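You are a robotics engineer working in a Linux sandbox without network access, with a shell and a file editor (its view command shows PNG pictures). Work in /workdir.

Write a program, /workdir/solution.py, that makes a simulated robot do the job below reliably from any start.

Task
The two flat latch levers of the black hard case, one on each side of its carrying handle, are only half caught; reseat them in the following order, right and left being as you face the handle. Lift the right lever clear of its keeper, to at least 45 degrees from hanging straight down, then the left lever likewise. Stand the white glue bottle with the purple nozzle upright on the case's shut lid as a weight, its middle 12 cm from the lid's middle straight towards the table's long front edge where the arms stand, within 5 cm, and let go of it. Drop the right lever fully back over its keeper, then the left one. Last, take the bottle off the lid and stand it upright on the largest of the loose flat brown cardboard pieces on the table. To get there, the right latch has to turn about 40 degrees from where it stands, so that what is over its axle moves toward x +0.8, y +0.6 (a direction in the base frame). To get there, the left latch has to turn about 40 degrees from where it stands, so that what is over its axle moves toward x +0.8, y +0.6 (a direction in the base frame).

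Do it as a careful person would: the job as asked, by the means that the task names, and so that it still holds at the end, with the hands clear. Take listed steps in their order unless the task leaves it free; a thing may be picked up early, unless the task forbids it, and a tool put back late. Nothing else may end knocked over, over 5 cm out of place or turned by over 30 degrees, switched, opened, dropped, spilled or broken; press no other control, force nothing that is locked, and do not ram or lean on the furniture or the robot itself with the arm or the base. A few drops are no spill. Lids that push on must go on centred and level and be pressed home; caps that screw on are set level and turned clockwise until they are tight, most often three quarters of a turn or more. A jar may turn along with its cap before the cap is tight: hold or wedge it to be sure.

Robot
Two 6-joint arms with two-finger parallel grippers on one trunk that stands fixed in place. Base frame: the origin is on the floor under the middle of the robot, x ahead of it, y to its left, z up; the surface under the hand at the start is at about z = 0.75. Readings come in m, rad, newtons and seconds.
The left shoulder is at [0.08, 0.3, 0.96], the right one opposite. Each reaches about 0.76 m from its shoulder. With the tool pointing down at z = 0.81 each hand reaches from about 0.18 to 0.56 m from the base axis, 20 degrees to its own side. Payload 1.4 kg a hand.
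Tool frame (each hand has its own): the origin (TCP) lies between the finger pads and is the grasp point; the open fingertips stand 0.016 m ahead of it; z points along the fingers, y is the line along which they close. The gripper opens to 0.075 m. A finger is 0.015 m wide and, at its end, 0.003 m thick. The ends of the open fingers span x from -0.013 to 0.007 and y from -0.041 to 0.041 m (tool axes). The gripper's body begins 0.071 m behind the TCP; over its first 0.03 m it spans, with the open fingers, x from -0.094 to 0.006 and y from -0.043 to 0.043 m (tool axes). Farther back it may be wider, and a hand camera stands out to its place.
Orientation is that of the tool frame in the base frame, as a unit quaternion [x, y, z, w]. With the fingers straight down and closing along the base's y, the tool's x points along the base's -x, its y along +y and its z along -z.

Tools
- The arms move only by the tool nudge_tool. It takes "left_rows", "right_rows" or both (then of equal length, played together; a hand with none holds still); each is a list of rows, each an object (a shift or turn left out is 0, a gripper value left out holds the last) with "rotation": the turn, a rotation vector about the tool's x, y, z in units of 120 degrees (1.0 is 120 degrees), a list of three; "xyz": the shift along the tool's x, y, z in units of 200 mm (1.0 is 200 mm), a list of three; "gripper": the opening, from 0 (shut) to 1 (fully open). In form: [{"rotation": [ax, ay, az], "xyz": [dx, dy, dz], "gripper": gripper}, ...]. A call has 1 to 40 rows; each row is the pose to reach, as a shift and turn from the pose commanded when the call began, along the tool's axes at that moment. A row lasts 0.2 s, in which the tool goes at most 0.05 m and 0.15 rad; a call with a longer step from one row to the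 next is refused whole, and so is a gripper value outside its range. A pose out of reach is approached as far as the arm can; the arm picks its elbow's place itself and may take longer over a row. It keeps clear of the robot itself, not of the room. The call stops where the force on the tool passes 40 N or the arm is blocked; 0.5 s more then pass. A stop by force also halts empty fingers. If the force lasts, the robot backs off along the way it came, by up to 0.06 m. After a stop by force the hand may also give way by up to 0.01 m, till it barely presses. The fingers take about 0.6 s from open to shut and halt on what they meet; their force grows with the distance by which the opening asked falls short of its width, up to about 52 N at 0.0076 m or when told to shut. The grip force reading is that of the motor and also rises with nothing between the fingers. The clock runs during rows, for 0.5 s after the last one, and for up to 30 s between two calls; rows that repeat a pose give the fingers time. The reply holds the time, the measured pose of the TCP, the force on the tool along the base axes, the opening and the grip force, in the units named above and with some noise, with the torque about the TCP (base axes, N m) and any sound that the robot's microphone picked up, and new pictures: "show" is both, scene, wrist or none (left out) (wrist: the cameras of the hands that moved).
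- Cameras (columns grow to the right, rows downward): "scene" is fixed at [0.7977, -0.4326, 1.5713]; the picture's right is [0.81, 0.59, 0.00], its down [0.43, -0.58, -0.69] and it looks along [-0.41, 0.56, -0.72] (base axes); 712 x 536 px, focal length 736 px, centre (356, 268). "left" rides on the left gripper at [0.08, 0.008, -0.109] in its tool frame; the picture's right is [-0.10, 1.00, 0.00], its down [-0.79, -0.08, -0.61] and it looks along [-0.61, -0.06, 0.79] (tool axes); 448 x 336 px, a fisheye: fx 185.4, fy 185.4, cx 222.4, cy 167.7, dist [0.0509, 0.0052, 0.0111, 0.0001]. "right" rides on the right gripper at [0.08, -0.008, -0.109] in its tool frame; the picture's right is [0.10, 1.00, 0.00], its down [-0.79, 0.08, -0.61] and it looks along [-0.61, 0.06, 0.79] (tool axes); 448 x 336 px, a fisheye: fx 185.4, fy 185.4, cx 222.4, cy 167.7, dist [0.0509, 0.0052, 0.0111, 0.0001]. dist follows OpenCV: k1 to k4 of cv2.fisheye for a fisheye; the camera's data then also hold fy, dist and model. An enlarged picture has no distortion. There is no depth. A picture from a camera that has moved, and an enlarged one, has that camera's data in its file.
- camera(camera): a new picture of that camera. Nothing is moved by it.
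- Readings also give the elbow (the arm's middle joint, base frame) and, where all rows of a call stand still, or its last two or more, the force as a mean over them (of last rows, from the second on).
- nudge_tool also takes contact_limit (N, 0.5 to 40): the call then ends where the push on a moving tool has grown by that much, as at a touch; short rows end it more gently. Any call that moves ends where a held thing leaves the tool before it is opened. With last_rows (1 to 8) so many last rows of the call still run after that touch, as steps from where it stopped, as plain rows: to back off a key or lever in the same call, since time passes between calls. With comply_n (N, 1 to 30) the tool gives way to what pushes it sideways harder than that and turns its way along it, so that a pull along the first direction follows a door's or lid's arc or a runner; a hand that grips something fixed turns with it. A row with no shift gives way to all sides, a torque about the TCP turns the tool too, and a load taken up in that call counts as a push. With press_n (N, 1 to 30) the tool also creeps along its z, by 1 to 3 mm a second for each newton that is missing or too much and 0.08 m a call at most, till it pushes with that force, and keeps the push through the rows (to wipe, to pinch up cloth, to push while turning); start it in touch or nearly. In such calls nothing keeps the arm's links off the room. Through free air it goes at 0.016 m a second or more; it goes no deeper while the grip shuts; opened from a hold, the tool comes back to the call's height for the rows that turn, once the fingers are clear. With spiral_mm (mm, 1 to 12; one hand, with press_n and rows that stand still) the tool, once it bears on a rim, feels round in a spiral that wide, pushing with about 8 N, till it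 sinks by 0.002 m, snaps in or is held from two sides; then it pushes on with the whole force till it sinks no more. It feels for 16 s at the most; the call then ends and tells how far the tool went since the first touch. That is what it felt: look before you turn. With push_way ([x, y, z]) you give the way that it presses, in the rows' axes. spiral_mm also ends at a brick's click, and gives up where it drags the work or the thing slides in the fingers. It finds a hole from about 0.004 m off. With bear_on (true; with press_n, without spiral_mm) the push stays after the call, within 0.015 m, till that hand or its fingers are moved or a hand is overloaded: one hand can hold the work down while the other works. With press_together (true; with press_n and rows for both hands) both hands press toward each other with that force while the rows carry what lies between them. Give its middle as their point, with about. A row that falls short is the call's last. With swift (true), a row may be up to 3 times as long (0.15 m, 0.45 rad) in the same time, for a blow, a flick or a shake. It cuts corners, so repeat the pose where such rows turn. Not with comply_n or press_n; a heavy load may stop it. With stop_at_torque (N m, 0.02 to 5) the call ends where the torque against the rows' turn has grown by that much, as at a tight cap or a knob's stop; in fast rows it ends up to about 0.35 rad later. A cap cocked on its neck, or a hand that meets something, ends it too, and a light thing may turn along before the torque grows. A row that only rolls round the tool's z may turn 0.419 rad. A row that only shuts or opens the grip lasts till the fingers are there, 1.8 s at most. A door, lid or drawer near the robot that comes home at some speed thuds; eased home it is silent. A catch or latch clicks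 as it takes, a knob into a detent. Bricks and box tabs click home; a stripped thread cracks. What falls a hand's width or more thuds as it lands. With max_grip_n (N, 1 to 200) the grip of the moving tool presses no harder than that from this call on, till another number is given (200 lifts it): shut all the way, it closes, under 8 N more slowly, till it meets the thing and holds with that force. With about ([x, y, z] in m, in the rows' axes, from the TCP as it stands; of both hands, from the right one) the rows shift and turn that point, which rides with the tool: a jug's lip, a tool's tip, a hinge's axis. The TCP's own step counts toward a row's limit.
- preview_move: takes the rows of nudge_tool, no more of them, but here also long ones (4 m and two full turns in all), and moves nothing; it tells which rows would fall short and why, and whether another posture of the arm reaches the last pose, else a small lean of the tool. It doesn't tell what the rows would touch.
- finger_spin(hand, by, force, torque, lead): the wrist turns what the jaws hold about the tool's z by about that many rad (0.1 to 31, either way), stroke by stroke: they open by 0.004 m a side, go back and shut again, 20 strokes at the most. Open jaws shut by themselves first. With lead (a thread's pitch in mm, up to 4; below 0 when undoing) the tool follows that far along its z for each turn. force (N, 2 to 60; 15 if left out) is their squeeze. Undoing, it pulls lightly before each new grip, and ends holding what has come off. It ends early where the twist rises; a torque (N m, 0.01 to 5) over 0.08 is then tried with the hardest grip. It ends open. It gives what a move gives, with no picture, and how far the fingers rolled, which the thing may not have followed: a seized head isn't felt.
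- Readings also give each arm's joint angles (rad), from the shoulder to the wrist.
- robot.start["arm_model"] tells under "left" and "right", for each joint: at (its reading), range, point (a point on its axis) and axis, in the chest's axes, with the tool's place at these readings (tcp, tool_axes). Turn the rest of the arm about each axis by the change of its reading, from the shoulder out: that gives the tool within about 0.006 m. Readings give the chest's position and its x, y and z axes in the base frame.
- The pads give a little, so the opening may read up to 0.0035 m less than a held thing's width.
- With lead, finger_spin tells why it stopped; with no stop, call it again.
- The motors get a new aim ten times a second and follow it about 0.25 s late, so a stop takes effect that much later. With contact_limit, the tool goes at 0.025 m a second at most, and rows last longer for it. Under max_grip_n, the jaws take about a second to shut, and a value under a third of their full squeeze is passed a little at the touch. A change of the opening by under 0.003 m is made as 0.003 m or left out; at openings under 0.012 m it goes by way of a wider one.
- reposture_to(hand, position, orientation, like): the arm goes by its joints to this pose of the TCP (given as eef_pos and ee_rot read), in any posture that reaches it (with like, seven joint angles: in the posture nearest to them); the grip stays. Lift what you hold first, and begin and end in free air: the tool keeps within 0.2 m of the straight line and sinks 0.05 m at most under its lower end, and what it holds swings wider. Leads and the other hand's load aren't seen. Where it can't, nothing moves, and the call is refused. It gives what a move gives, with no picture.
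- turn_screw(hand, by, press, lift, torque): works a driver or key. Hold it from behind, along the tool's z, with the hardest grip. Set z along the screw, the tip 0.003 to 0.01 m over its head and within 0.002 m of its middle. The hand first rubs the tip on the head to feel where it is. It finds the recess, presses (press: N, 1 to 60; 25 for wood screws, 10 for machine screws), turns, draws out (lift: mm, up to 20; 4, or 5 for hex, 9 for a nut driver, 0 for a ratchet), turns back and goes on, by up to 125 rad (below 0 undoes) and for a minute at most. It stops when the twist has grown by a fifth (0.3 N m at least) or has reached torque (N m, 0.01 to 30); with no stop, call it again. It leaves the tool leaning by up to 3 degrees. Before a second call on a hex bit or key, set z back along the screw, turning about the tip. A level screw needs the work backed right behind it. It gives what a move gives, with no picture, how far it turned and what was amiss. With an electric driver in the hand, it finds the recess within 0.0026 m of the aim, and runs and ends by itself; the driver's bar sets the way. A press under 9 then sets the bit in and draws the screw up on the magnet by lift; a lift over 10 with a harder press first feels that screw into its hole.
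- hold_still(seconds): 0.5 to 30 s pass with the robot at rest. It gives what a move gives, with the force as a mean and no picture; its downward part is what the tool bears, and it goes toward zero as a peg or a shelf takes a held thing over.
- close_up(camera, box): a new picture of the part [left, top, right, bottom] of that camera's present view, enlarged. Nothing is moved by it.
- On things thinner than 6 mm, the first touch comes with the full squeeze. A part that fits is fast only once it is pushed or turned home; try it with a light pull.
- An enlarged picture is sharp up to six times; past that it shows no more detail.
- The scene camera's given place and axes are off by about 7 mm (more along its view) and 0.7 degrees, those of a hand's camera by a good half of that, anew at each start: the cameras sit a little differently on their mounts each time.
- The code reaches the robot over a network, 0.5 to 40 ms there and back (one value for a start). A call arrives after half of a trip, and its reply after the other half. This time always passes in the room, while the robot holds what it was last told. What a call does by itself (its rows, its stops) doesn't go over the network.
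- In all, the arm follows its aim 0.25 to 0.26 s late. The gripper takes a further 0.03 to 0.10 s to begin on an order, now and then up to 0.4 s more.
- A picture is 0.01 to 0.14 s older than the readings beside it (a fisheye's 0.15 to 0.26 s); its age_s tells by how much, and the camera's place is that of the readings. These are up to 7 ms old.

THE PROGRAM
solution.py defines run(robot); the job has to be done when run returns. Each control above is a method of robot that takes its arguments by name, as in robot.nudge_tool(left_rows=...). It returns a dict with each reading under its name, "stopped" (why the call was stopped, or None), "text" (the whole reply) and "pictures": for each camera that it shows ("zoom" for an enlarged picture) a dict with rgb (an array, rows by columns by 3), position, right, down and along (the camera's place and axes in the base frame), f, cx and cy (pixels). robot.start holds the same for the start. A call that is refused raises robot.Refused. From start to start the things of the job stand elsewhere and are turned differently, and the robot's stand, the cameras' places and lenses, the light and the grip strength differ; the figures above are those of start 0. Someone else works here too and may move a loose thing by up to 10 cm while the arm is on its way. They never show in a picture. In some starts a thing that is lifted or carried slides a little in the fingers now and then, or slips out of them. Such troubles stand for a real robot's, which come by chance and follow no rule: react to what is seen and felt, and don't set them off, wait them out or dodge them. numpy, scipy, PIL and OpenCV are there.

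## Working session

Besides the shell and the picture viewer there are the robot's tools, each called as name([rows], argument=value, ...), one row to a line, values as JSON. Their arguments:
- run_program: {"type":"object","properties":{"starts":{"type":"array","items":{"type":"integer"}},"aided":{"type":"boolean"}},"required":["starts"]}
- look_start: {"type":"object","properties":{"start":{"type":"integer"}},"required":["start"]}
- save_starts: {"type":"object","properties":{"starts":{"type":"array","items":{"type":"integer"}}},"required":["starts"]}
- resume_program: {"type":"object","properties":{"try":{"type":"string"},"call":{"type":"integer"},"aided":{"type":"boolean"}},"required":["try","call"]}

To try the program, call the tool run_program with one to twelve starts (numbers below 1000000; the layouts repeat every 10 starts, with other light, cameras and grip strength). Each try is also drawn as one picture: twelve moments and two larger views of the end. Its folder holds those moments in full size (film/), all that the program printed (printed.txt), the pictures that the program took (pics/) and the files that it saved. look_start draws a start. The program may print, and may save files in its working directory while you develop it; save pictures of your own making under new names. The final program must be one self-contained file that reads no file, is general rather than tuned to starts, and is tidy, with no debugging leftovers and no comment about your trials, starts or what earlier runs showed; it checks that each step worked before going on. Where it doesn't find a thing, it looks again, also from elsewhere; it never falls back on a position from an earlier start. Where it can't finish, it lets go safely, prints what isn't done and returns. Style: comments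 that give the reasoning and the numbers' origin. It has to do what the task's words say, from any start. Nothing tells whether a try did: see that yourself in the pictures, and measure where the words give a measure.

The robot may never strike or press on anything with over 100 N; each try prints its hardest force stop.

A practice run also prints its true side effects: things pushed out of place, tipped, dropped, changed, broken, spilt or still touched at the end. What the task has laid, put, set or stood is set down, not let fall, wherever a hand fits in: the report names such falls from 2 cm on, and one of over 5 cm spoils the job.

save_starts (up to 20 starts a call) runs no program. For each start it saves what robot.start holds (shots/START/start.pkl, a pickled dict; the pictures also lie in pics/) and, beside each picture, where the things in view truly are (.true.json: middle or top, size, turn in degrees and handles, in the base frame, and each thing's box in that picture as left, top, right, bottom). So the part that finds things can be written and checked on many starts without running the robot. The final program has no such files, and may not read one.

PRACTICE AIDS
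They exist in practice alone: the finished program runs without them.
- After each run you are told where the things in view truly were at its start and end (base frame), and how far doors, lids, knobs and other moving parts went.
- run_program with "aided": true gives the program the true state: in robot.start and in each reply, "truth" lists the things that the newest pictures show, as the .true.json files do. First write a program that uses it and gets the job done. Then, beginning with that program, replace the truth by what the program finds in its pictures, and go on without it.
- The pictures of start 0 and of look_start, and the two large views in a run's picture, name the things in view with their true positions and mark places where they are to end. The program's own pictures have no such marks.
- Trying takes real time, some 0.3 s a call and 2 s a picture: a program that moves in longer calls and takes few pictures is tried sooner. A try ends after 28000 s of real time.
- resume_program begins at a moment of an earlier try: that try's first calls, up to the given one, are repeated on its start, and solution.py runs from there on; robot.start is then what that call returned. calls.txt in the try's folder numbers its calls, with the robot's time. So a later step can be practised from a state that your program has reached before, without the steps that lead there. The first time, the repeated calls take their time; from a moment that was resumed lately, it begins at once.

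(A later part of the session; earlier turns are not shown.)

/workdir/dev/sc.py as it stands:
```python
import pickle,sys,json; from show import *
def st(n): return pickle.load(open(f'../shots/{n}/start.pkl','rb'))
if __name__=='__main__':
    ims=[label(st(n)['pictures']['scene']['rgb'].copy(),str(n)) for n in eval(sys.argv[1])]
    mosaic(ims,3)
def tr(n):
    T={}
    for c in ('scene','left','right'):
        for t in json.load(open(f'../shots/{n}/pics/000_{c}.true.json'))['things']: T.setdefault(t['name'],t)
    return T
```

```bash
cd /workdir; sed -n 1,400p src/e_job.py
```

```text
# ---------------------------------------------------------------- the job

# The task has a lever's top move toward x +0.8, y +0.6 as it opens, which is into the case.
INTO_CASE = bearing([0.8, 0.6])
RAISED = 45  # the least angle that the task asks of a lifted lever
# Points of the tool: where the pads pinch a lever, and the middle of the shut fingertips.
PAD = np.array([-0.002, 0, 0.012])
NOSE = np.array([-0.002, 0, 0.016])
# Where the pads stand to look at a lever, from the foot of its axle: safe when the case's place
# is still 3 cm off, and near enough to keep the camera's stalk short of the bottle.
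FIRST_LOOK = np.array([-0.085, 0, 0.125])
LOOK = np.array([-0.07, 0, 0.12])
# The bottle is taken 78 mm up, a little over its centre of mass and 21 mm under its shoulders,
# and 4 mm past the TCP, where the pads are broader. The hand stands off from there to look.
GRIP_HEIGHT, GRIP_DEPTH, STAND_OFF = 0.078, 0.004, 0.095
# This dip keeps the camera 30 mm off the table and the gripper's body 25 mm off the nozzle.
GRIP_PITCH = 25
EMPTY = 0.004  # fingers shut further than this do not even hold the nozzle's tip
PINCH_HEIGHT = 0.14  # a fallen bottle is taken by the middle of its cap
CRUISE = TABLE + 0.25  # an empty hand and its camera pass over all that stands on the table
ROOM = 0.03  # kept between an arm and anything it passes
# Further heights, and ways nearer the shoulder, that are tried in turn to keep that room.
DETOURS = [(0, 0), (0.02, 0), (0.05, 0), (0.09, 0), (0.09, 0.08), (0.14, 0.08), (0.2, 0.1)]
HOVER = 0.035  # the bottle arrives this high over its place


def grip_on_bottle(heading, pitch):
    """The hand's pose in the bottle's frame."""
    return Pose(yawed(heading) @ [GRIP_DEPTH, 0, GRIP_HEIGHT], tool_axes(heading, pitch))


class Job:
    def __init__(self, robot):
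        self.robot = robot
        self.arms = {side: Arm(robot, side) for side in ("right", "left")}
        self.case = self.bottle = self.sheet = self.scene = None
        self.lifted = set()  # the levers that a hand has been felt to raise
        self.dropped = False  # whether the bottle fell since the levers were last seen

    # -- the scene camera

    def scene_view(self, box=None):
        if box is None:
            view = View(self.robot.camera(camera="scene")["pictures"]["scene"])
        else:
            view = View(self.robot.close_up(camera="scene", box=box)["pictures"]["zoom"])
        covered = np.zeros((view.h, view.w), np.uint8)
        for arm in self.arms.values():
            for centre, radius in zip(*arm.balls(arm.angles(), arm.width())):
                if view.pose.local(centre)[2] > 0.1:
                    x, y = np.clip(view.project(centre), -1e4, 1e4)
                    size = (radius + 0.008) * view.pixels_per_metre(centre)
                    cv2.circle(covered, (int(x), int(y)), int(size), 1, -1)
        view.hidden = covered > 0
        return view

    def survey(self):
        """Look at everything again, since loose things may have been moved.

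        What the robot itself hides stays where it was last seen; what is in view but not
        found counts as lost.
        """
        view = self.scene = self.scene_view()
        if self.case is None:
            self.case = find_case(view, INTO_CASE)
        held = [arm.pose() @ arm.load for arm in self.arms.values() if arm.load]
        if self.case and not held:
            self.bottle = self.find_bottle(view)
        bottle = held[0] if held else self.bottle
        if bottle:
            view.hidden |= grown(view.cover(bottle.at(np.vstack(BOTTLE_PARTS))), 4)
        case = find_case(view, INTO_CASE)
        # The hands are corrected to the case as first seen, so small differences are left alone.
        if case and (self.case is None or norm(case.p - self.case.p) > 0.025):
            self.case = case
        sheet = find_sheet(view)
        if sheet or not (self.sheet and self.mostly_hidden(view, self.sheet.p, 0.05)):
            self.sheet = sheet

    @staticmethod
    def mostly_hidden(view, point, radius):
        ring = point + radius * np.array([yawed(a)[:, 0] for a in range(0, 360, 45)] + [0 * UP])
        return sample(view.hidden.astype(np.float32), view.project(ring), 1.0).mean() > 0.3

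    def surface_under(self, point):
        x, y, _ = self.case.local(point)
        if 0.007 < x < 0.336 and abs(y) < 0.177:
            return LID_TOP
        return SHEET_TOP if self.sheet and self.on_sheet(point, 0) else TABLE

    def find_bottle(self, view):
        """The bottle, standing or lying on the table or the lid, or None."""
        spots, known = purple_spots(view), self.bottle
        if known:
            near = 0.005 * view.pixels_per_metre(known.p)
            if upright(known) and any(norm(px - view.project(known.at(CAP))) < near for px in spots):
                return known
        best = (0, None)
        for px in spots:
            guesses = []
            for level in (TABLE, LID_TOP):
                guesses += [guess for guess in standing_under(view.on_level(px, level + CAP[2]))
                            + lying_behind(view.on_level(px, level + BOTTLE_THICKNESS / 2))
                            if abs(self.surface_under(guess.at([0, 0, 0.06])) - level) < 0.01]
            if guesses:
                box = view.box(guesses[0].at(CAP), 0.19)
                fit = BottleView(view.part(box, 460 / (box[2] - box[0]))).best_of(guesses)
                best = max(best, fit, key=lambda fit: fit[0])
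            if best[0] > 0.85:
                break
        if best[0] > 0.6:
            # The plain picture leaves its turn some 10 degrees open; a close-up tells it to 3.
            bottle = best[1]
            close = self.scene_view(view.box(bottle.at([0, 0, 0.088]), 0.11))
            close = BottleView(close.halved())
            guesses = standing_under(bottle.at(CAP)) if upright(bottle) else [bottle]
            quality, bottle = close.best_of(guesses)
            if quality > 0.7:
                return self.on_its_foot(bottle, view) if upright(bottle) else bottle
        return known if known and self.mostly_hidden(view, known.at(CAP), 0.015) else None

    def on_its_foot(self, bottle, view):
        """The camera judges distance poorly, so the bottle is put on its surface along the ray."""
        foot = self.surface_under(bottle.p)
        cap = view.on_level(view.project(bottle.at(CAP)), foot + CAP[2])
        return Pose(cap - CAP, yawed(bearing(bottle.R[:, 0])))

    def need(self, name):
        """The case, bottle or sheet; if it is not known, it is sought again with the arms away."""
        for _ in range(2):
            if getattr(self, name) is None and not any(arm.load for arm in self.arms.values()):
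                for arm in self.arms.values():
                    self.park(arm)
                self.survey()
        if getattr(self, name) is None:
            raise Setback(f"the {name} is not to be seen")
        return getattr(self, name)

    # -- keeping clear

    def room_to_bottle(self, arm, q, bottle):
        centres, radii = arm.balls(q)
        apart = np.linalg.norm(centres[:, None] - bottle.at(BOTTLE_BALLS[:, :3]), axis=2)
        return (apart - radii[:, None] - BOTTLE_BALLS[:, 3]).min()

    def room_to_case(self, centres, radii):
        if self.case is None:
            return 1.0
        return min(room_to_box(self.case.local(centres), radii, box) for box in CASE_BOXES)

    def room(self, arm, q, mind_bottle=True):
        """The least distance of the arm from the table, the case, the beam and the bottle."""
        centres, radii = arm.balls(q)
        rooms = [(centres[:, 2] - radii).min() - TABLE, self.room_to_case(centres, radii),
                 arm.room_to_beam(q)]
        if mind_bottle and arm.load:
            load = arm.corrected(arm.joints.forward(q)[0]) @ arm.load
            centres, radii = load.at(BOTTLE_BALLS[:, :3]), BOTTLE_BALLS[:, 3]
            rooms += [(centres[:, 2] - radii).min() - TABLE, self.room_to_case(centres, radii)]
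        elif mind_bottle and self.bottle:
            rooms.append(self.room_to_bottle(arm, q, self.bottle))
        return min(rooms)

    def travel(self, arm, goal):
        """Up, over and down to a pose, no higher than it takes to keep clear.

        The way is blended from joint angles, so it cannot run into a joint's stop. An empty hand
        crosses at cruising height; the bottle is kept as low as there is room for.
        """
        first, (last, miss) = arm.angles(), arm.solve(goal)
        if miss > 0.005:
            raise Setback(f"a place is out of the {arm.side} arm's reach")
        lowest = max(arm.pose().p[2], goal.p[2], 0 if arm.load else CRUISE)
        t = np.linspace(0, 1, 31)[1:, None]
        ways = []
        # `climb` is the share of the way that rising takes, and sinking likewise.
        for (rise, inward), climb in product(DETOURS, (0.8, 0.6, 0.45, 0.3) if arm.load else [0.3]):
            up, down = (arm.raised(q, lowest + rise, inward) for q in (first, last))
            wait = max(0.0, 0.35 - climb / 2)
            path = (first + (up - first) * ease(t / climb)
                    + (down - up) * ease((t - wait) / (1 - 2 * wait))
                    + (last - down) * ease((t - 1 + climb) / climb))
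            rooms = [self.room(arm, q) for q in path]
            short = min(ROOM, rooms[0] - 0.003, rooms[-1] - 0.003) - min(rooms)
            ways.append((short, path))
            if short <= 0:
                break
        short, path = min(ways, key=lambda way: way[0])
        if short > 0.015:
            raise Setback(f"the {arm.side} arm has no clear way")
        # Even steps with a soft start and stop, of about 30 mm or 0.09 rad; less with a load.
        path = np.vstack([first, path])
        places = np.array([arm.joints.forward(q)[0].p for q in path])
        steps = np.maximum(np.linalg.norm(np.diff(places, axis=0), axis=1) / 0.03,
                           np.abs(np.diff(path, axis=0)).max(1) / 0.09)
        run = np.r_[0, np.cumsum(steps + 1e-6)]
        marks = run[-1] * ease(np.linspace(0, 1, int(run[-1] * (1.6 if arm.load else 1.1)) + 3)[1:])
        arm.follow(np.column_stack([np.interp(marks, run, column) for column in path.T]))
        if norm(arm.pose().p - goal.p) > 0.035:
            raise Setback(f"the {arm.side} arm did not arrive")

    def park(self, arm):
        if norm(arm.reading().p - arm.rest.p) > 0.03:
            self.travel(arm, arm.corrected(arm.rest))
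        if not arm.aim_known:
            arm.anchor(arm.rest)

    def other(self, arm):
        return self.arms["left" if arm.side == "right" else "right"]

    # -- the levers

    def lever_hand(self, arm, y):
        """For a place on the case's front, the function that puts a point of the tool there.

        The hand faces the front squarely and dips as far as its reach allows, up to 30 degrees,
        which lifts the wrist and the camera off the table.
        """
        case = self.need("case")
        for pitch in range(30, 5, -3):
            R = case.R @ tool_axes(0, pitch)

            def hand(place, point=PAD, R=R):
                return Pose(case.at(np.asarray(place) + [0, y, 0]) - R @ point, R)

            if arm.reaches(hand([0.005, 0, 0.095])) is not None:
                return hand
        raise Setback(f"the case is out of the {arm.side} arm's reach")

    def lever_postures(self, arm):
        hand = self.lever_hand(arm, LEVER_Y[arm.side])
        places = (LOOK + [0, 0, 0.06], LOOK, (-0.04, 0, 0.095), (-0.02, 0, 0.095), (0, 0, 0.15))
        return [arm.solve(hand(place))[0] for place in places]

    def bottle_in_way(self, arm):
        return self.bottle and min(self.room_to_bottle(arm, q, self.bottle)
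                                   for q in self.lever_postures(arm)) < 0.02

    def sight_case(self, arm, y, reach=0.018, twist=0.06):
        """Correct the hand by its view of the case's front; gives that view, aligned to the case."""
        front = CaseFront(arm.look(WIDE))
        fits = []
        for seed in range(4):
            fits.append(front.fit(self.case, y, reach * (1 + seed / 3), twist, seed))
            if fits[-1][1] > 0.6:
                break
        seen, quality = max(fits, key=lambda fit: fit[1])
        if quality < 0.48:
            raise Setback(f"the {arm.side} hand does not make out the case's front")
        arm.correct(self.case, seen)
        return front.lever_angle(seen, y)

    def meet_case(self):
        """Make sure by a hand's camera which side has the handle, and learn the scene camera's error."""
        self.need("case")
        options = []
        for side, y in (("left", 0.1163), ("left", 0.05), ("right", -0.1163), ("left", 0.16)):
            arm = self.arms[side]
            hand = self.lever_hand(arm, y)
            room = self.room(arm, arm.solve(hand(FIRST_LOOK))[0])
            options.append((min(room, 0.05), -len(options), arm, y, hand))
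        _, _, arm, y, hand = max(options)
        self.park(self.other(arm))
        self.travel(arm, hand(FIRST_LOOK))
        self.sight_case(arm, y, 0.022)
        self.other(arm).shift = arm.shift.copy()

    def face_lever(self, arm):
        """Bring the open hand before its lever; gives the placing function and the lever's angle."""
        y = LEVER_Y[arm.side]
        self.park(self.other(arm))
        self.survey()
        for _ in range(3):
            self.need("bottle")
            if self.bottle_in_way(arm):
                self.put_aside(self.arms["left"])
                self.park(self.other(arm))
            hand = self.lever_hand(arm, y)
            case = self.case
            self.travel(arm, hand([LOOK[0], 0, CRUISE - TABLE]))
            self.survey()
            if self.case is case and self.bottle and not self.bottle_in_way(arm):
                arm.line(hand(LOOK))
                return hand, self.sight_case(arm, y)
        raise Setback(f"the way to the {arm.side} lever is not clear")

    def lift_lever(self, side):
        arm, y = self.arms[side], LEVER_Y[side]
        hand, angle = self.face_lever(arm)
        if side in self.lifted and angle >= RAISED + 3:
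            return

        def grip(angle):
            # 8 mm from the lever's tip, in the middle of its thickness
            return on_lever(angle, 0.039, 0.0054)

        for attempt in range(3):
            # A front view tells small angles poorly. There the keeper holds the lever, and if
            # the pads find nothing, it must hang deeper.
            angle = angle if 30 < angle < RAISED + 5 else HALF_CAUGHT - 5 * attempt
            # 50 mm leaves 11 mm on each side of the lever and passes outside the ribs beside it.
            arm.settle(hand(grip(angle) - [0.018, 0, 0]), width=0.05)
            self.sight_case(arm, y, 0.005, 0.02)
            arm.settle(hand(grip(angle)), tries=2, step=0.006)
            # A light pinch lets the lever turn between the pads.
            felt = None
            if abs(arm.jaws(0, 6) - LEVER_WIDTH) < 0.004:
                felt = self.raise_pinched(arm, angle, grip)
            arm.line(arm.pose())
            arm.jaws(0.045)
            arm.line(hand(LOOK))
            arm.jaws(OPEN)
            angle = self.sight_case(arm, y, 0.008, 0.03)
            if felt and felt >= RAISED + 3:
                self.lifted.add(side)
            if side in self.lifted and angle >= RAISED + 3:
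                return
        raise Setback(f"the {side} lever did not come up")

    def raise_pinched(self, arm, angle, grip):
        """Take the pinched lever along its arc to about 60 degrees; gives the angle felt."""
        begin, C = arm.pose(), self.case.R
        axle = begin.p - C @ (grip(angle) - AXLE_HEIGHT * UP)
        for force in (2, 3, 4, 5, 6):
            angles = np.linspace(angle, min(angle + 22, 63), 5)[1:]
            poses = [Pose(axle + C @ (grip(a) - AXLE_HEIGHT * UP), begin.R) for a in angles]
            arm.follow(arm.path(poses), [force * C @ unit(grip(a + 1) - grip(a - 1)) for a in angles])
            if abs(arm.width() - LEVER_WIDTH) > 0.004:
                return None
            x, _, z = C.T @ (arm.pose().p - axle)
            angle = bearing([-z, -x]) - bearing([0.039, 0.0054])
            if angle > 56:
                break
        return angle

    def shut_lever(self, side):
        arm, y = self.arms[side], LEVER_Y[side]
        self.survey()
        if not self.weighs_on_lid(self.need("bottle")):
            self.stand_on_lid()
        hand, _ = self.face_lever(arm)
        C = self.case.R

        def nose(place):
            return hand(place, NOSE)

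        arm.clicked = False
        arm.jaws(0, 20)
        # Over the raised lever, then down along the arc of its face, 36 mm from the axle.
        arm.line(nose([-0.06, 0, 0.15]))
        arm.settle(nose([-0.034, 0, 0.142]), tries=2)
        arm.follow(arm.path([nose(on_lever(a, 0.036, 0.009)) for a in np.linspace(75, 10, 12)]))
        home = nose(on_lever(0, 0.036, 0.010))
        arm.line(home, push=C @ [2, 0, -1])
        # While the lid stands a hair open, the lever stops on its keeper at 7 degrees, and a
        # harder push on its face only slides the case. A press on its top end lowers the lid
        # and tips the lever home.
        for x in (-0.002, -0.005, 0.001, -0.008):
            if arm.clicked:
                break
            arm.follow(arm.path([nose([-0.028, 0, z]) for z in (0.1, 0.115, 0.13, 0.145, 0.152)]))
            arm.settle(nose([x, 0, 0.152]), tries=2, step=0.01)
            for force in (4, 6, 9):
                if not arm.clicked:
                    arm.line(nose([x, 0, 0.141]), push=-force * UP)
            arm.line(nose([x, 0, 0.156]))
            arm.follow(arm.path([nose([-0.028, 0, z]) for z in (0.152, 0.135, 0.115, 0.096)]))
            arm.line(home, step=0.008, push=C @ [3, 0, -1])
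        arm.line(hand(LOOK))
        arm.jaws(OPEN)
        if self.sight_case(arm, y, 0.008, 0.03) > 24 or not arm.clicked:
            raise Setback(f"the {side} lever did not click home")
        self.lifted.discard(side)

    # -- the bottle

    def posture_cost(self, arm, poses):
        """How awkward it is to take these poses in turn, or None if that cannot be done."""
        q, cost = None, 0
        for pose in poses:
            q = arm.reaches(pose, q)
            room = -1 if q is None else self.room(arm, q, mind_bottle=False)
            if room < 0.012:
                return None
            cost = max(cost, 0.5 * abs(q[5] - np.pi / 2) + 40 * max(0, ROOM - room)
                       + 2 * max(0, 0.35 - arm.joints.slack(q)))
        return cost

    def plan_grasp(self, arm, bottle):
        """The hand's pose across the standing bottle's narrow side, or None.

        Up to 30 degrees askew the oval still fits between the pads.
        """
        options = []
        for askew, end in product((0, 10, -10, 20, -20, 30, -30), (0, 180)):
            for pitch in (GRIP_PITCH, GRIP_PITCH - 6):
                grasp = bottle @ grip_on_bottle(end + askew, pitch)
                cost = self.posture_cost(arm, (grasp, grasp.ahead(-STAND_OFF)))
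                if cost is not None:
                    options.append((cost + (askew / 25) ** 2 + 0.05 * (GRIP_PITCH - pitch), grasp))
```

```bash
cd /workdir; sed -n 400,760p src/e_job.py; cat dev/hook.py dev/drop.py
```

```text
                    options.append((cost + (askew / 25) ** 2 + 0.05 * (GRIP_PITCH - pitch), grasp))
                    break
        return min(options, key=lambda option: option[0])[1] if options else None

    def plan_put(self, arm, load, foot, taker=None):
        """The hand's pose that stands its load on `foot`, so that `taker` can grasp it, or None."""
        outward = unit(foot - arm.joints.points[0])
        options = []
        for yaw in range(0, 360, 10):
            hand = Pose(foot, yawed(yaw)) @ load.inverse()
            if hand.R[:, 2] @ outward > 0:
                cost = self.posture_cost(arm, (hand.moved(HOVER * UP), hand, hand.ahead(-STAND_OFF)))
                if cost is not None:
                    options.append((cost, hand))
        for _, hand in sorted(options, key=lambda option: option[0]):
            if taker is None or self.plan_grasp(taker, hand @ load):
                return hand
        return None

    def approach_bottle(self, arm, plan):
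        """Bring the open hand to the pose that plan(bottle) begins with, looking twice on the way."""
        self.park(self.other(arm))
        for _ in range(4):
            bottle = self.need("bottle")
            poses = plan(bottle)
            if not poses:
                raise Setback(f"the {arm.side} hand has no grasp on the bottle")
            stand_off = poses[0].ahead(-STAND_OFF)
            self.travel(arm, Pose(np.r_[stand_off.p[:2], max(CRUISE, stand_off.p[2])], stand_off.R))
            if self.bottle_stays(bottle):
                arm.line(stand_off)
                seen = self.sight_bottle(arm, bottle, 0.018)
                # The hand is off by less than 15 mm; more may mean that the bottle was moved.
                if norm(seen.p - bottle.p) < 0.015 or self.bottle_stays(bottle):
                    break
        else:
            raise Setback("the bottle does not stay in its place")
        arm.correct(bottle, seen)
        arm.line(poses[0].ahead(-0.055), step=0.012)
        arm.correct(bottle, self.sight_bottle(arm, bottle, 0.006))
        arm.settle(poses[0], tries=2, step=0.012)
        self.bottle = bottle
        return poses

    def bottle_stays(self, bottle):
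        self.survey()
        return self.bottle and norm(self.bottle.at(CAP) - bottle.at(CAP)) < 0.012

    def sight_bottle(self, arm, bottle, reach):
        quality, seen = BottleView(arm.look()).near(bottle, reach)
        if quality < 0.55:
            raise Setback("the hand does not see the bottle where it was")
        # The bottle's turn about its own axis hardly shows, so it is not used.
        return Pose(seen.p, onto(bottle.R[:, 2], seen.R[:, 2]) @ bottle.R)

    def take_bottle(self, arm):
        def plan(bottle):
            grasp = upright(bottle) and self.plan_grasp(arm, bottle)
            return grasp and [grasp]

        self.approach_bottle(arm, plan)
        # Askew, the pads stop at up to 52 mm.
        if not 0.036 < arm.jaws(0, 30) < 0.056:
            raise Setback("the fingers did not close on the bottle")
        self.lift_bottle(arm, self.bottle)

    def lift_bottle(self, arm, bottle):
        arm.load = arm.pose().inverse() @ bottle
        arm.line(arm.pose().moved(0.03 * UP), step=0.008)
        self.check_load(arm)

    def check_load(self, arm):
        if arm.width() < EMPTY:
            raise Setback("the bottle slipped out of the fingers")

    def sight_load(self, arm):
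        """Measure how the bottle sits in the hand; it may have slid, even to its neck or nozzle."""
        held = arm.pose() @ arm.load
        if arm.width() < 0.035:
            caught = NECK if arm.width() > 0.02 else NOZZLE
            held = held.ahead(min(0, held.local(arm.pose().p)[2] - caught))
        close = self.scene_view(self.scene.box(held.at([0, 0, 0.088]), 0.12))
        close.hidden[:] = False
        quality, seen = BottleView(close.halved()).fit(held, 0.01, 0.06, 0.03)
        arm.load = arm.pose().inverse() @ (seen if quality > 0.75 else held)

    def put_bottle(self, arm, target, taker=None):
        """Stand the held bottle on the place that target() gives, asked anew on arrival."""
        for _ in range(3):
            foot = target()
            hand = self.plan_put(arm, arm.load, foot, taker)
            if hand is None:
                raise Setback(f"the {arm.side} hand cannot stand the bottle there")
            self.travel(arm, hand.moved(HOVER * UP))
            self.check_load(arm)
            self.survey()
            if norm(target() - foot) < 0.015:
                break
        # The hand's own lean changes with the arm's posture, so the bottle is levelled by sight.
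        self.sight_load(arm)
        held = arm.pose() @ arm.load
        hand = Pose(foot, onto(held.R[:, 2], UP) @ held.R) @ arm.load.inverse()
        arm.line(hand.moved(0.022 * UP), step=0.008)
        if not self.lower(arm, hand):
            raise Setback("the bottle does not come down on its place")
        self.let_go(arm)

    def lower(self, arm, hand):
        """Lower the bottle to about this pose of the hand, till the hand is felt to be held up."""
        arm.line(hand.moved(-0.002 * UP), step=0.005)
        for depth in (0.006, 0.014, 0.022, 0.03, 0.04):
            before = arm.pose().p[2]
            arm.line(hand.moved(-depth * UP), step=0.004, push=0 * UP)
            if before - arm.pose().p[2] < 0.003:
                self.check_load(arm)
                return not arm.fell_short() and arm.pose().p[2] < hand.p[2] + 0.035
        return False

    def let_go(self, arm):
        arm.line(arm.pose(), push=0 * UP)
        stood = arm.pose() @ arm.load
        self.bottle = Pose(np.r_[stood.p[:2], self.surface_under(stood.p)],
                           yawed(bearing(stood.R[:, 0])))
        arm.load = None
        arm.jaws(OPEN)
        arm.line(arm.pose().ahead(-STAND_OFF), step=0.012)

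    def free_spots(self):
        """Bare places of the table where the bottle is out of the levers' way, nearest first."""
        view = self.scene
        rgb = view.colours()
        bare = (warmth(rgb) > 0.45) | (rgb[..., 0] > 245)
        bare |= grown(view.cover(self.bottle.at(np.vstack(BOTTLE_PARTS))), 4)
        postures = [(arm, q) for arm in self.arms.values() for q in self.lever_postures(arm)]
        disc = np.array([r * yawed(a)[:, 0] for a in range(0, 360, 20) for r in (0.015, 0.03, 0.045)])
        spots = [np.array([x, y, TABLE]) for x in np.arange(0.3, 0.6, 0.02)
                 for y in np.arange(-0.3, 0.4, 0.02)]
        for spot in sorted(spots, key=lambda spot: norm(spot - self.bottle.p)):
            if (sample(bare.astype(np.float32), view.project(spot + disc)).mean() > 0.95
                    and not (self.sheet and self.on_sheet(spot, -0.045))
                    and self.room_to_case(spot[None], 0) > 0.12
                    and all(self.room_to_bottle(arm, q, Pose(spot, yawed(yaw))) > 0.045
                            for arm, q in postures for yaw in (0, 90))):
                yield spot

    def spot_for(self, arm, load, taker):
        """A free place where one hand can stand its load and `taker` can grasp it."""
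        for spot in self.free_spots():
            if self.plan_put(arm, load, spot, taker):
                return spot
        raise Setback("there is no free place for the bottle")

    def put_aside(self, taker):
        """Stand the bottle where it is in no hand's way and `taker` can grasp it."""
        bottle = self.need("bottle")
        if not upright(bottle):
            return self.stand_up(taker)
        for arm in (taker, self.other(taker)):
            grasp = self.plan_grasp(arm, bottle)
            if grasp:
                spot = self.spot_for(arm, grasp.inverse() @ bottle, taker)
                self.take_bottle(arm)
                self.put_bottle(arm, lambda: spot, taker)
                return self.step_back(arm)
        raise Setback("neither hand has a grasp on the bottle")

    def plan_raise(self, arm, bottle):
        """Cost and poses of the hand that swings a lying bottle up by its cap, or None.

        The foot's edge stays on the table and the cap turns between the pads, so the hand may
        begin and end at any dip that the arm reaches, with its camera on either side.
        """
        along = unit(bottle.R[:, 2] * [1, 1, 0])
        edge = np.r_[bottle.p[:2], self.surface_under(bottle.p)]

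        def hand(share, roll, spin, pitch):
            swing = turn(np.cross(along, UP) * share * np.pi / 2)
            R = (swing @ turn(along * np.radians(spin))
                 @ tool_axes(bearing(along), pitch + 90 * share) @ yawed(roll))
            cap = edge + swing @ (along * PINCH_HEIGHT + UP * BOTTLE_THICKNESS / 2)
            return Pose(cap - R[:, 2] * 0.006, R)

        def best_pitch(share, roll, spin, pitches):
            costs = {}
            for pitch in pitches:
                pose = hand(share, roll, spin, pitch)
                cost = self.posture_cost(arm, (pose.ahead(-0.015), pose.ahead(-STAND_OFF)))
                if cost is not None:
                    costs[pitch] = cost + abs(pitch - 90) / 150
            return min(costs, key=costs.get, default=None)

        options = []
        for roll, spin in product((0, 180), (0, 12, -12, 24, -24)):
            # Over the body the camera needs a steeper hand than over the nozzle.
            first = best_pitch(0, roll, spin, range(60, 136, 15))
            last = best_pitch(1, roll, spin, range(30, 151, 15))
            if first and last:
                poses = [hand(share, roll, spin, first + (last - first) * share)
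                         for share in np.linspace(0, 1, 25)]
                cost = self.posture_cost(arm, poses[3::3])
                if cost is not None:
                    options.append((cost + abs(spin) / 25 + abs(first - 90) / 150, poses))
        return min(options, key=lambda option: option[0], default=None)

    def stand_up(self, taker):
        """Stand a fallen bottle on its foot again, where `taker` can grasp it."""
        plans = {arm: self.plan_raise(arm, self.bottle) for arm in self.arms.values()}
        arm = min((arm for arm in plans if plans[arm]), key=lambda arm: plans[arm][0], default=None)
        if arm is None:
            raise Setback("the bottle has fallen where neither hand can raise it")

        def plan(bottle):
            option = not upright(bottle) and self.plan_raise(arm, bottle)
            return option and option[1]

        def standing(poses):
            cap = poses[-1].ahead(0.006).p
            return Pose(cap - PINCH_HEIGHT * UP, yawed(bearing(self.bottle.R[:, 2]) + 90))

        poses = plans[arm][1]
        spot = self.spot_for(arm, poses[-1].inverse() @ standing(poses), taker)
        poses = self.approach_bottle(arm, plan)
        if not 0.021 < arm.jaws(0, 8) < 0.034:
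            raise Setback("the fingers did not close on the bottle's cap")
        arm.follow(arm.path(poses[1:]), push=UP * BOTTLE_WEIGHT / 2)
        arm.jaws(0, 30)
        self.check_load(arm)
        self.bottle = standing(poses)
        self.lift_bottle(arm, self.bottle)
        self.put_bottle(arm, lambda: spot, taker)
        self.step_back(arm)

    def step_back(self, arm):
        """Take the arm out of the view and find the bottle afresh."""
        self.park(arm)
        self.bottle = None
        return self.need("bottle")

    def stand_bottle(self, target, stands_well):
        """Stand the bottle on target(); if no one hand reaches both, by way of a free place."""
        for _ in range(5):
            self.survey()
            bottle, usual = self.need("bottle"), grip_on_bottle(0, GRIP_PITCH).inverse()
            able = [arm for arm in (self.arms["left"], self.arms["right"])
                    if self.plan_put(arm, usual, target())]
            if not able:
                raise Setback("neither hand reaches the bottle's place")
            arm = next((arm for arm in able if upright(bottle) and self.plan_grasp(arm, bottle)), None)
            if arm is None:
                self.put_aside(able[0])
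                continue
            self.take_bottle(arm)
            self.put_bottle(arm, target)
            if stands_well(self.step_back(arm)):
                return
        raise Setback("the bottle does not stand where it should")

    def lid_spot(self):
        # The arms stand at the table's front edge and face it, so that way is the base's -x.
        return np.r_[self.need("case").at(LID_MIDDLE)[:2] - [0.12, 0], LID_TOP]

    def weighs_on_lid(self, bottle):
        """The task allows 5 cm, of which 15 mm are kept for the camera's error."""
        return upright(bottle) and norm(bottle.p - self.lid_spot()) < 0.035

    def on_sheet(self, point, margin):
        return (np.abs(self.sheet.local(point)[:2]) < SHEET - margin).all()

    def stand_on_lid(self):
        if self.dropped:  # it may have struck a raised lever
            for side in ("right", "left"):
                if side in self.lifted:
                    self.lift_lever(side)
            self.dropped = False
        self.stand_bottle(self.lid_spot, self.weighs_on_lid)

    def stand_on_sheet(self):
        def stands_well(bottle):
            self.need("sheet")
            return upright(bottle) and bottle.p[2] <= SHEET_TOP and self.on_sheet(bottle.p, 0.03)

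        self.stand_bottle(lambda: self.need("sheet").p, stands_well)

    # -- the whole

    def get_ready(self):
        """Calibrate the hands' cameras, take the arms out of the scene camera's view and look."""
        for arm in self.arms.values():
            found = arm.find_mount()
            arm.anchor(arm.rest)
            if not (found or arm.find_mount()):
                print(f"The {arm.side} camera's place could not be checked; the given one is used.")
        self.survey()

    def withdraw(self):
        """After a setback: stand a held bottle back, draw both hands away and look afresh."""
        for arm in self.arms.values():
            if arm.load and arm.jaws(0, 30) > EMPTY:
                self.sight_load(arm)
                origin = self.bottle.p
                self.put_bottle(arm, lambda: origin)
            elif norm(arm.reading().p - arm.rest.p) > 0.03:
                if arm.load:
                    arm.load, self.bottle, self.dropped = None, None, True
                # Shut fingers may be beside a lever or the bottle, so they leave before they open.
                arm.line(arm.pose().ahead(-0.05) if arm.width() < EMPTY else arm.pose())
                arm.jaws(min(arm.width() + 0.02, OPEN))
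                arm.line(arm.pose().ahead(-0.04))
                arm.jaws(OPEN)
                self.survey()
            self.park(arm)
        self.survey()

    def give_up(self):
        """End with empty hands; if the bottle cannot go back, it is set down where it is."""
        for _ in range(2):
            try:
                return self.withdraw()
            except (Setback, self.robot.Refused):
                for arm in self.arms.values():
                    if arm.load:
                        foot = (arm.pose() @ arm.load).p
                        with suppress(Setback, self.robot.Refused):
                            self.lower(arm, arm.pose().moved((self.surface_under(foot) - foot[2]) * UP))
                            self.let_go(arm)

    def do(self):
        steps = [
            ("get the arms ready", self.get_ready),
            ("find the case's front", self.meet_case),
            ("lift the right lever", lambda: self.lift_lever("right")),
            ("lift the left lever", lambda: self.lift_lever("left")),
            ("stand the bottle on the lid", self.stand_on_lid),
            ("drop the right lever", lambda: self.shut_lever("right")),
            ("drop the left lever", lambda: self.shut_lever("left")),
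            ("stand the bottle on the cardboard", self.stand_on_sheet)]
        for number, (name, step) in enumerate(steps):
            for attempt in range(7):
                try:
                    if attempt:
                        self.withdraw()
                    step()
                    break
                except (Setback, self.robot.Refused) as why:
                    print(f"Setback in '{name}': {why}")
            else:
                self.give_up()
                print("Not done: " + "; ".join(name for name, _ in steps[number:]))
                return
        print("The job is done.")


def run(robot):
    Job(robot).do()


# ---- dev hook
import pickle, sys, traceback
np.set_printoptions(precision=1, suppress=True, linewidth=220)
LOG = []; OUT = []
def say(*a): OUT.append(' '.join(str(x) for x in a))
class Rec:
    def __init__(s, r): s.r = r; s.start = r.start; s.Refused = r.Refused; s.T = {}; s.last = None; s.time = 0; s.n = 0
    def __getattr__(s, k):
        def f(**kw):
            o = getattr(s.r, k)(**kw); s.n += 1; s.time = o.get('time', s.time)
            if o.get('truth'):
                s.T.update({x['name']: x for x in o['truth']}); T = s.T; b = T.get('glue bottle', {})
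                m = ([T[n]['now'] for n in ('right latch', 'left latch', 'case lid') if n in T], b.get('centre'), b.get('yaw'), b.get('tilt'), T.get('cardboard sheet', {}).get('centre'), T.get('case lid', {}).get('centre'))
                if m != s.last: say('      TRUTH', *m); s.last = m
            return o
        return f
def wrap(cls, name, after):
    f = getattr(cls, name)
    def g(self, *a, **k):
        r = None
        try:
            r = f(self, *a, **k); return r
        finally: after(self, r, *a, **k)
    setattr(cls, name, g)
def enter(cls, name):
    f = getattr(cls, name)
    def g(self, *a, **k):
        say('>>', name, *[getattr(x, 'side', x) for x in a if isinstance(x, (str, Arm))], 't', R_[0].time, 'call', R_[0].n); return f(self, *a, **k)
    setattr(cls, name, g)
R_ = [None]
def local(p): return J_[0].case.local(p) * 1e3 if J_[0].case else p
J_ = [None]
def _play(s, r, aims, **k):
    st = s.state; g = lambda n: st[s.side + '_' + n]
    extra = [l for l in st['text'].split('\n') if l and not l.startswith(('left_', 'right_', 'time', 'chest')) and 'allow a turn' not in l]
    say(' ', s.side[0], '#%d' % R_[0].n, 't', st['time'], 'p', np.round(s.pose().p * 1e3), 'nose', local(s.pose().at(NOSE)), 'lag', (s.reading().p - s.aim.p) * 1e3, 'F', g('ft_force'), 'w', g('width'), g('gripper_force'), st['stopped'] or '', extra or '')
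wrap(Arm, 'play', _play)
def keep(v, side, **k):
    LOG.append(dict(side=side, time=R_[0].time, rgb=v.rgb, p=v.pose.p, R=v.pose.R, f=v.f, centre=v.centre, dist=v.dist, hidden=np.packbits(v.hidden), truth=dict(R_[0].T), **k))
wrap(Arm, 'look', lambda s, v, *a, **k: v and keep(v, s.side, tool=(s.pose().p, s.pose().R), width=s.width()))
wrap(Job, 'scene_view', lambda s, v, *a, **k: v and keep(v, 'scene'))
wrap(Arm, 'correct', lambda s, r, *a: say('   bias', s.side, s.shift * 1e3, np.degrees(turn_vector(s.twist))))
wrap(Arm, 'find_mount', lambda s, r: say('   mount', s.side, r, s.mount * 1e3))
def _ffit(s, r, guess, y, *a):
    say('   [%d] front %.2f' % (len(LOG) - 1, r[1]), (r[0].at([0, y, .09]) - guess.at([0, y, .09])) * 1e3); LOG[-1].setdefault('fronts', []).append(((guess.p, guess.R), (r[0].p, r[0].R), r[1], y))
wrap(CaseFront, 'fit', _ffit)
wrap(CaseFront, 'lever_angle', lambda s, r, *a: say('   lever', r))
def _bfit(s, r, guess, shift, lean, tip, thorough=True):
    if thorough: say('   [%d] bottle %.2f' % (len(LOG) - 1, r[0]), (r[1].p - guess.p) * 1e3, 'lean', np.degrees(r[1].R[:2, 2])); LOG[-1].setdefault('bottles', []).append(((guess.p, guess.R), (r[1].p, r[1].R), r[0]))
wrap(BottleView, 'fit', _bfit)
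wrap(BottleView, 'best_of', lambda s, r, *g: say('   [%d] best_of %.2f' % (len(LOG) - 1, r[0]), r[1].p * 1e3, 'up %.1f' % r[1].R[2, 2]))
fmt = lambda P: P and '%s %d' % (np.round(P.p * 1e3), bearing(P.R[:, 0]))
wrap(Job, 'survey', lambda s, r: say('   survey case', fmt(s.case), 'bottle', fmt(s.bottle), 'sheet', fmt(s.sheet)))
wrap(Job, 'raise_pinched', lambda s, r, *a: say('   felt', r and round(r, 1)))
for n in ('meet_case', 'lift_lever', 'shut_lever', 'take_bottle', 'put_bottle', 'lower', 'put_aside', 'stand_up', 'stand_bottle', 'withdraw'): enter(Job, n)
_print = print
def print(*a): say('!!', *a); _print(*a)
def run(robot):
    R_[0] = Rec(robot); J_[0] = Job(R_[0])
    try: MAIN(J_[0])
    finally:
        open('trace.txt', 'w').write('\n'.join(OUT) + '\n'); pickle.dump(LOG, open('log.pkl', 'wb'))
MAIN = Job.do
def MAIN(J):
    J.get_ready(); J.meet_case(); arm = J.arms['left']; J.park(arm); J.survey()
    seed = int(abs(J.bottle.p[1]) * 1e4); rng = np.random.default_rng(seed)
    for k in range(4):
        try:
            if not J.plan_grasp(arm, J.need('bottle')): J.put_aside(arm)
            J.take_bottle(arm)
            foot = np.array([rng.uniform(.36, .45), rng.uniform(-.12, .1), TABLE])
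            hand = J.plan_put(arm, arm.load, foot)
            J.travel(arm, hand.moved(UP * rng.uniform(.08, .18)))
            arm.line(Pose(arm.pose().p, turn(rng.normal(size=3) * [.15, .15, 0]) @ arm.pose().R))
            arm.jaws(OPEN); J.robot.hold_still(seconds=1)
            J.withdraw()
            b = J.need('bottle'); T = J.robot.T['glue bottle']
            print('fell to', T['centre'], T['tilt'], 'seen', np.round(b.at([0, 0, .0875]) * 1e3), 'nozzle', round(bearing(b.R[:, 2])), upright(b))
            if not upright(b):
                J.put_aside(arm); T = J.robot.T['glue bottle']; print('  now', T['centre'], T['tilt'])
        except Setback as why:
            print('  setback', why); J.give_up()
```

```bash
cd /workdir; cp -r src dev/src_bak2; cat dev/lg.py; ls runs | tail -8; ls runs/020*; cat dev/sm.py; cat dev/t17.py
```

```text
import sys,pickle,json,time,glob; sys.path.insert(0,'/workdir/dev')
src=''.join(open(f).read() for f in sorted(glob.glob('/workdir/src/[abcde]_*.py'))); exec(src)
from PIL import Image
np.set_printoptions(precision=1,suppress=True,linewidth=200)
def mosaic(ims,cols,name='a'):
    ims=list(ims); h=max(i.shape[0] for i in ims); w=max(i.shape[1] for i in ims)
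    ims=[np.pad(i,((0,h-i.shape[0]),(0,w-i.shape[1]),(0,0))) for i in ims]
    while len(ims)%cols: ims.append(ims[0]*0)
    Image.fromarray(np.vstack([np.hstack(ims[i:i+cols]) for i in range(0,len(ims),cols)])).save(f'/workdir/view/{name}.png')
def label(im,t):
    im=np.ascontiguousarray(im); cv2.putText(im,t,(3,14),0,.5,(255,0,0),1); return im
def load(run):
    L=pickle.load(open(f'/workdir/runs/{run}/log.pkl','rb'))
    for r in L:
        v=View.__new__(View); v.rgb=r['rgb']; v.h,v.w=v.rgb.shape[:2]; v.pose=Pose(r['p'],r['R']); v.f=r['f']; v.centre=r['centre']; v.dist=r['dist']
        v.hidden=np.unpackbits(r['hidden'])[:v.h*v.w].reshape(v.h,v.w)>0; r['v']=v
    return L
def gam(v,g=.7): return np.ascontiguousarray((255*(v.rgb/255.)**g).astype(np.uint8))
def draw_bottle(im,v,P,col):
    for part in BOTTLE_PARTS:
        cv2.polylines(im,[cv2.convexHull((v.project(P.at(part))*16).astype(np.int32))],True,col,1,cv2.LINE_AA,4)
def draw_front(im,v,P,col):
    for a,b in np.array(mirrored(FRONT_OUTLINE+FRONT_DETAIL))*MM:
        px=v.project(P.at(np.linspace(a,b,6))); cv2.polylines(im,[(px*16).astype(np.int32)],False,col,1,cv2.LINE_AA,4)
if __name__=='__main__':
    L=load(sys.argv[1]); ims=[]
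    for i in eval(sys.argv[2]):
        r=L[i]; v=r['v']; im=gam(v)
        if r.get('bottles'):
            draw_bottle(im,v,Pose(*r['bottles'][0][0]),(0,80,255)); b=max(r['bottles'],key=lambda b:b[2]); draw_bottle(im,v,Pose(*b[1]),(0,255,0))
        if r.get('fronts'):
            b=max(r['fronts'],key=lambda b:b[2]); draw_front(im,v,Pose(*b[1]),(0,255,0))
        if r['side']!='scene': im=im[::-1,::-1]
        ims.append(label(im,'%d %s t%.1f'%(i,r['side'],r['time'])))
    mosaic(ims,int(sys.argv[3]) if len(sys.argv)>3 else 3)
018_start0
019_start0
019_start5
019_start6
019_start7
019_start9
020_start2
020_start9
runs/020_start2:
calls.txt
film
film.png
log.pkl
pics
printed.txt
solution.py
trace.txt

runs/020_start9:
calls.txt
film
film.png
log.pkl
pics
printed.txt
solution.py
trace.txt
import sys,re,glob,ast
import numpy as np
for d in sorted(glob.glob('/workdir/runs/%s_*'%sys.argv[1]),key=lambda d:int(d.split('start')[-1])):
    try: T=open(d+'/trace.txt').read().splitlines()
    except Exception: print(d,'no trace'); continue
    fr=[float(m.group(1)) for l in T if (m:=re.search(r'\] front ([\d.]+)',l))]
    bo=[]
    for i,l in enumerate(T):
        if 'bias' in l and (m:=re.search(r'\] bottle ([\d.]+)',T[i-1])): bo.append(m.group(1)[1:])
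    hv=[m.group(1) for i,l in enumerate(T[:-1]) if (m:=re.search(r'\] bottle ([\d.]+)',l)) and 'bias' not in T[i+1] and 'best_of' not in T[i+1]]
    tru=[]; marks=[]
    for l in T:
        if 'TRUTH' in l:
            x=l.split('TRUTH')[1]; m=re.match(r' (\[.*?\]) (\[.*?\]|None) (\S+) (\S+) (\[.*?\]|None) (\[.*?\]|None)',x)
            tru.append([ast.literal_eval(g) for g in m.groups()])
        if l.startswith('>> shut_lever right') and tru and not marks: marks=tru[-1]
    steps=''.join({'lift_lever':'L','shut_lever':'S','take_bottle':'t','put_bottle':'p','put_aside':'C','withdraw':'W','stand_up':'U','relay':'C'}.get(l.split()[1],'')+(l.split()[2][0] if l.split()[1] in('take_bottle',) else '') for l in T if l.startswith('>>'))
    lev=[l.split()[-1] for l in T if l.startswith('   lever')]
    print(d.split('/')[-1],steps,'front min %.2f'%min(fr or [0]),'bottle',','.join(bo),'hover',','.join(hv),'lev',','.join(lev))
    if marks and marks[1] and marks[5]:
        print('    up',marks[0][:2],'lid miss %.0f mm'%(1e3*np.hypot(marks[1][0]-marks[5][0]+.12,marks[1][1]-marks[5][1])),'max tilt',max(t[3] or 0 for t in tru),'end',tru[-1][0],'sheet miss %.0f mm'%(1e3*np.hypot(*(np.array(tru[-1][1][:2])-tru[-1][4][:2]))),'sheets',len({tuple(t[4] or ()) for t in tru}))
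    for l in T:
        if l.startswith('!!') and 'is done' not in l: print('   ',l[:170])
from lg import *
from sc import st,tr
class Rb: pass
rb=Rb(); rb.start=st(0); J=Job(rb); J.case=Pose([.6285,.0435,.75],yawed(35))
flat=np.array([[0,0,1],[1,0,0],[0,1,0]],float)
t0=time.time(); n=0
print('yaw',list(range(0,360,30)))
for x,y in ((.47,-.12),(.47,0),(.38,.0),(.33,.1),(.4,.18),(.5,-.2),(.3,-.1)):
    row=''
    for yaw in range(0,360,30):
        R=yawed(yaw)@flat; b=Pose(np.array([x,y,.771])-R[:,2]*.07,R)
        if J.room_to_case(b.at(BOTTLE_BALLS[:,:3]),BOTTLE_BALLS[:,3])<-.005 : row+='   x'; continue
        P={s:J.plan_raise(a,b) for s,a in J.arms.items()}; n+=1
        row+='%4s'%(''.join(s[0] for s in P if P[s]) or '.')
    print(x,y,row)
print((time.time()-t0)/n)
```

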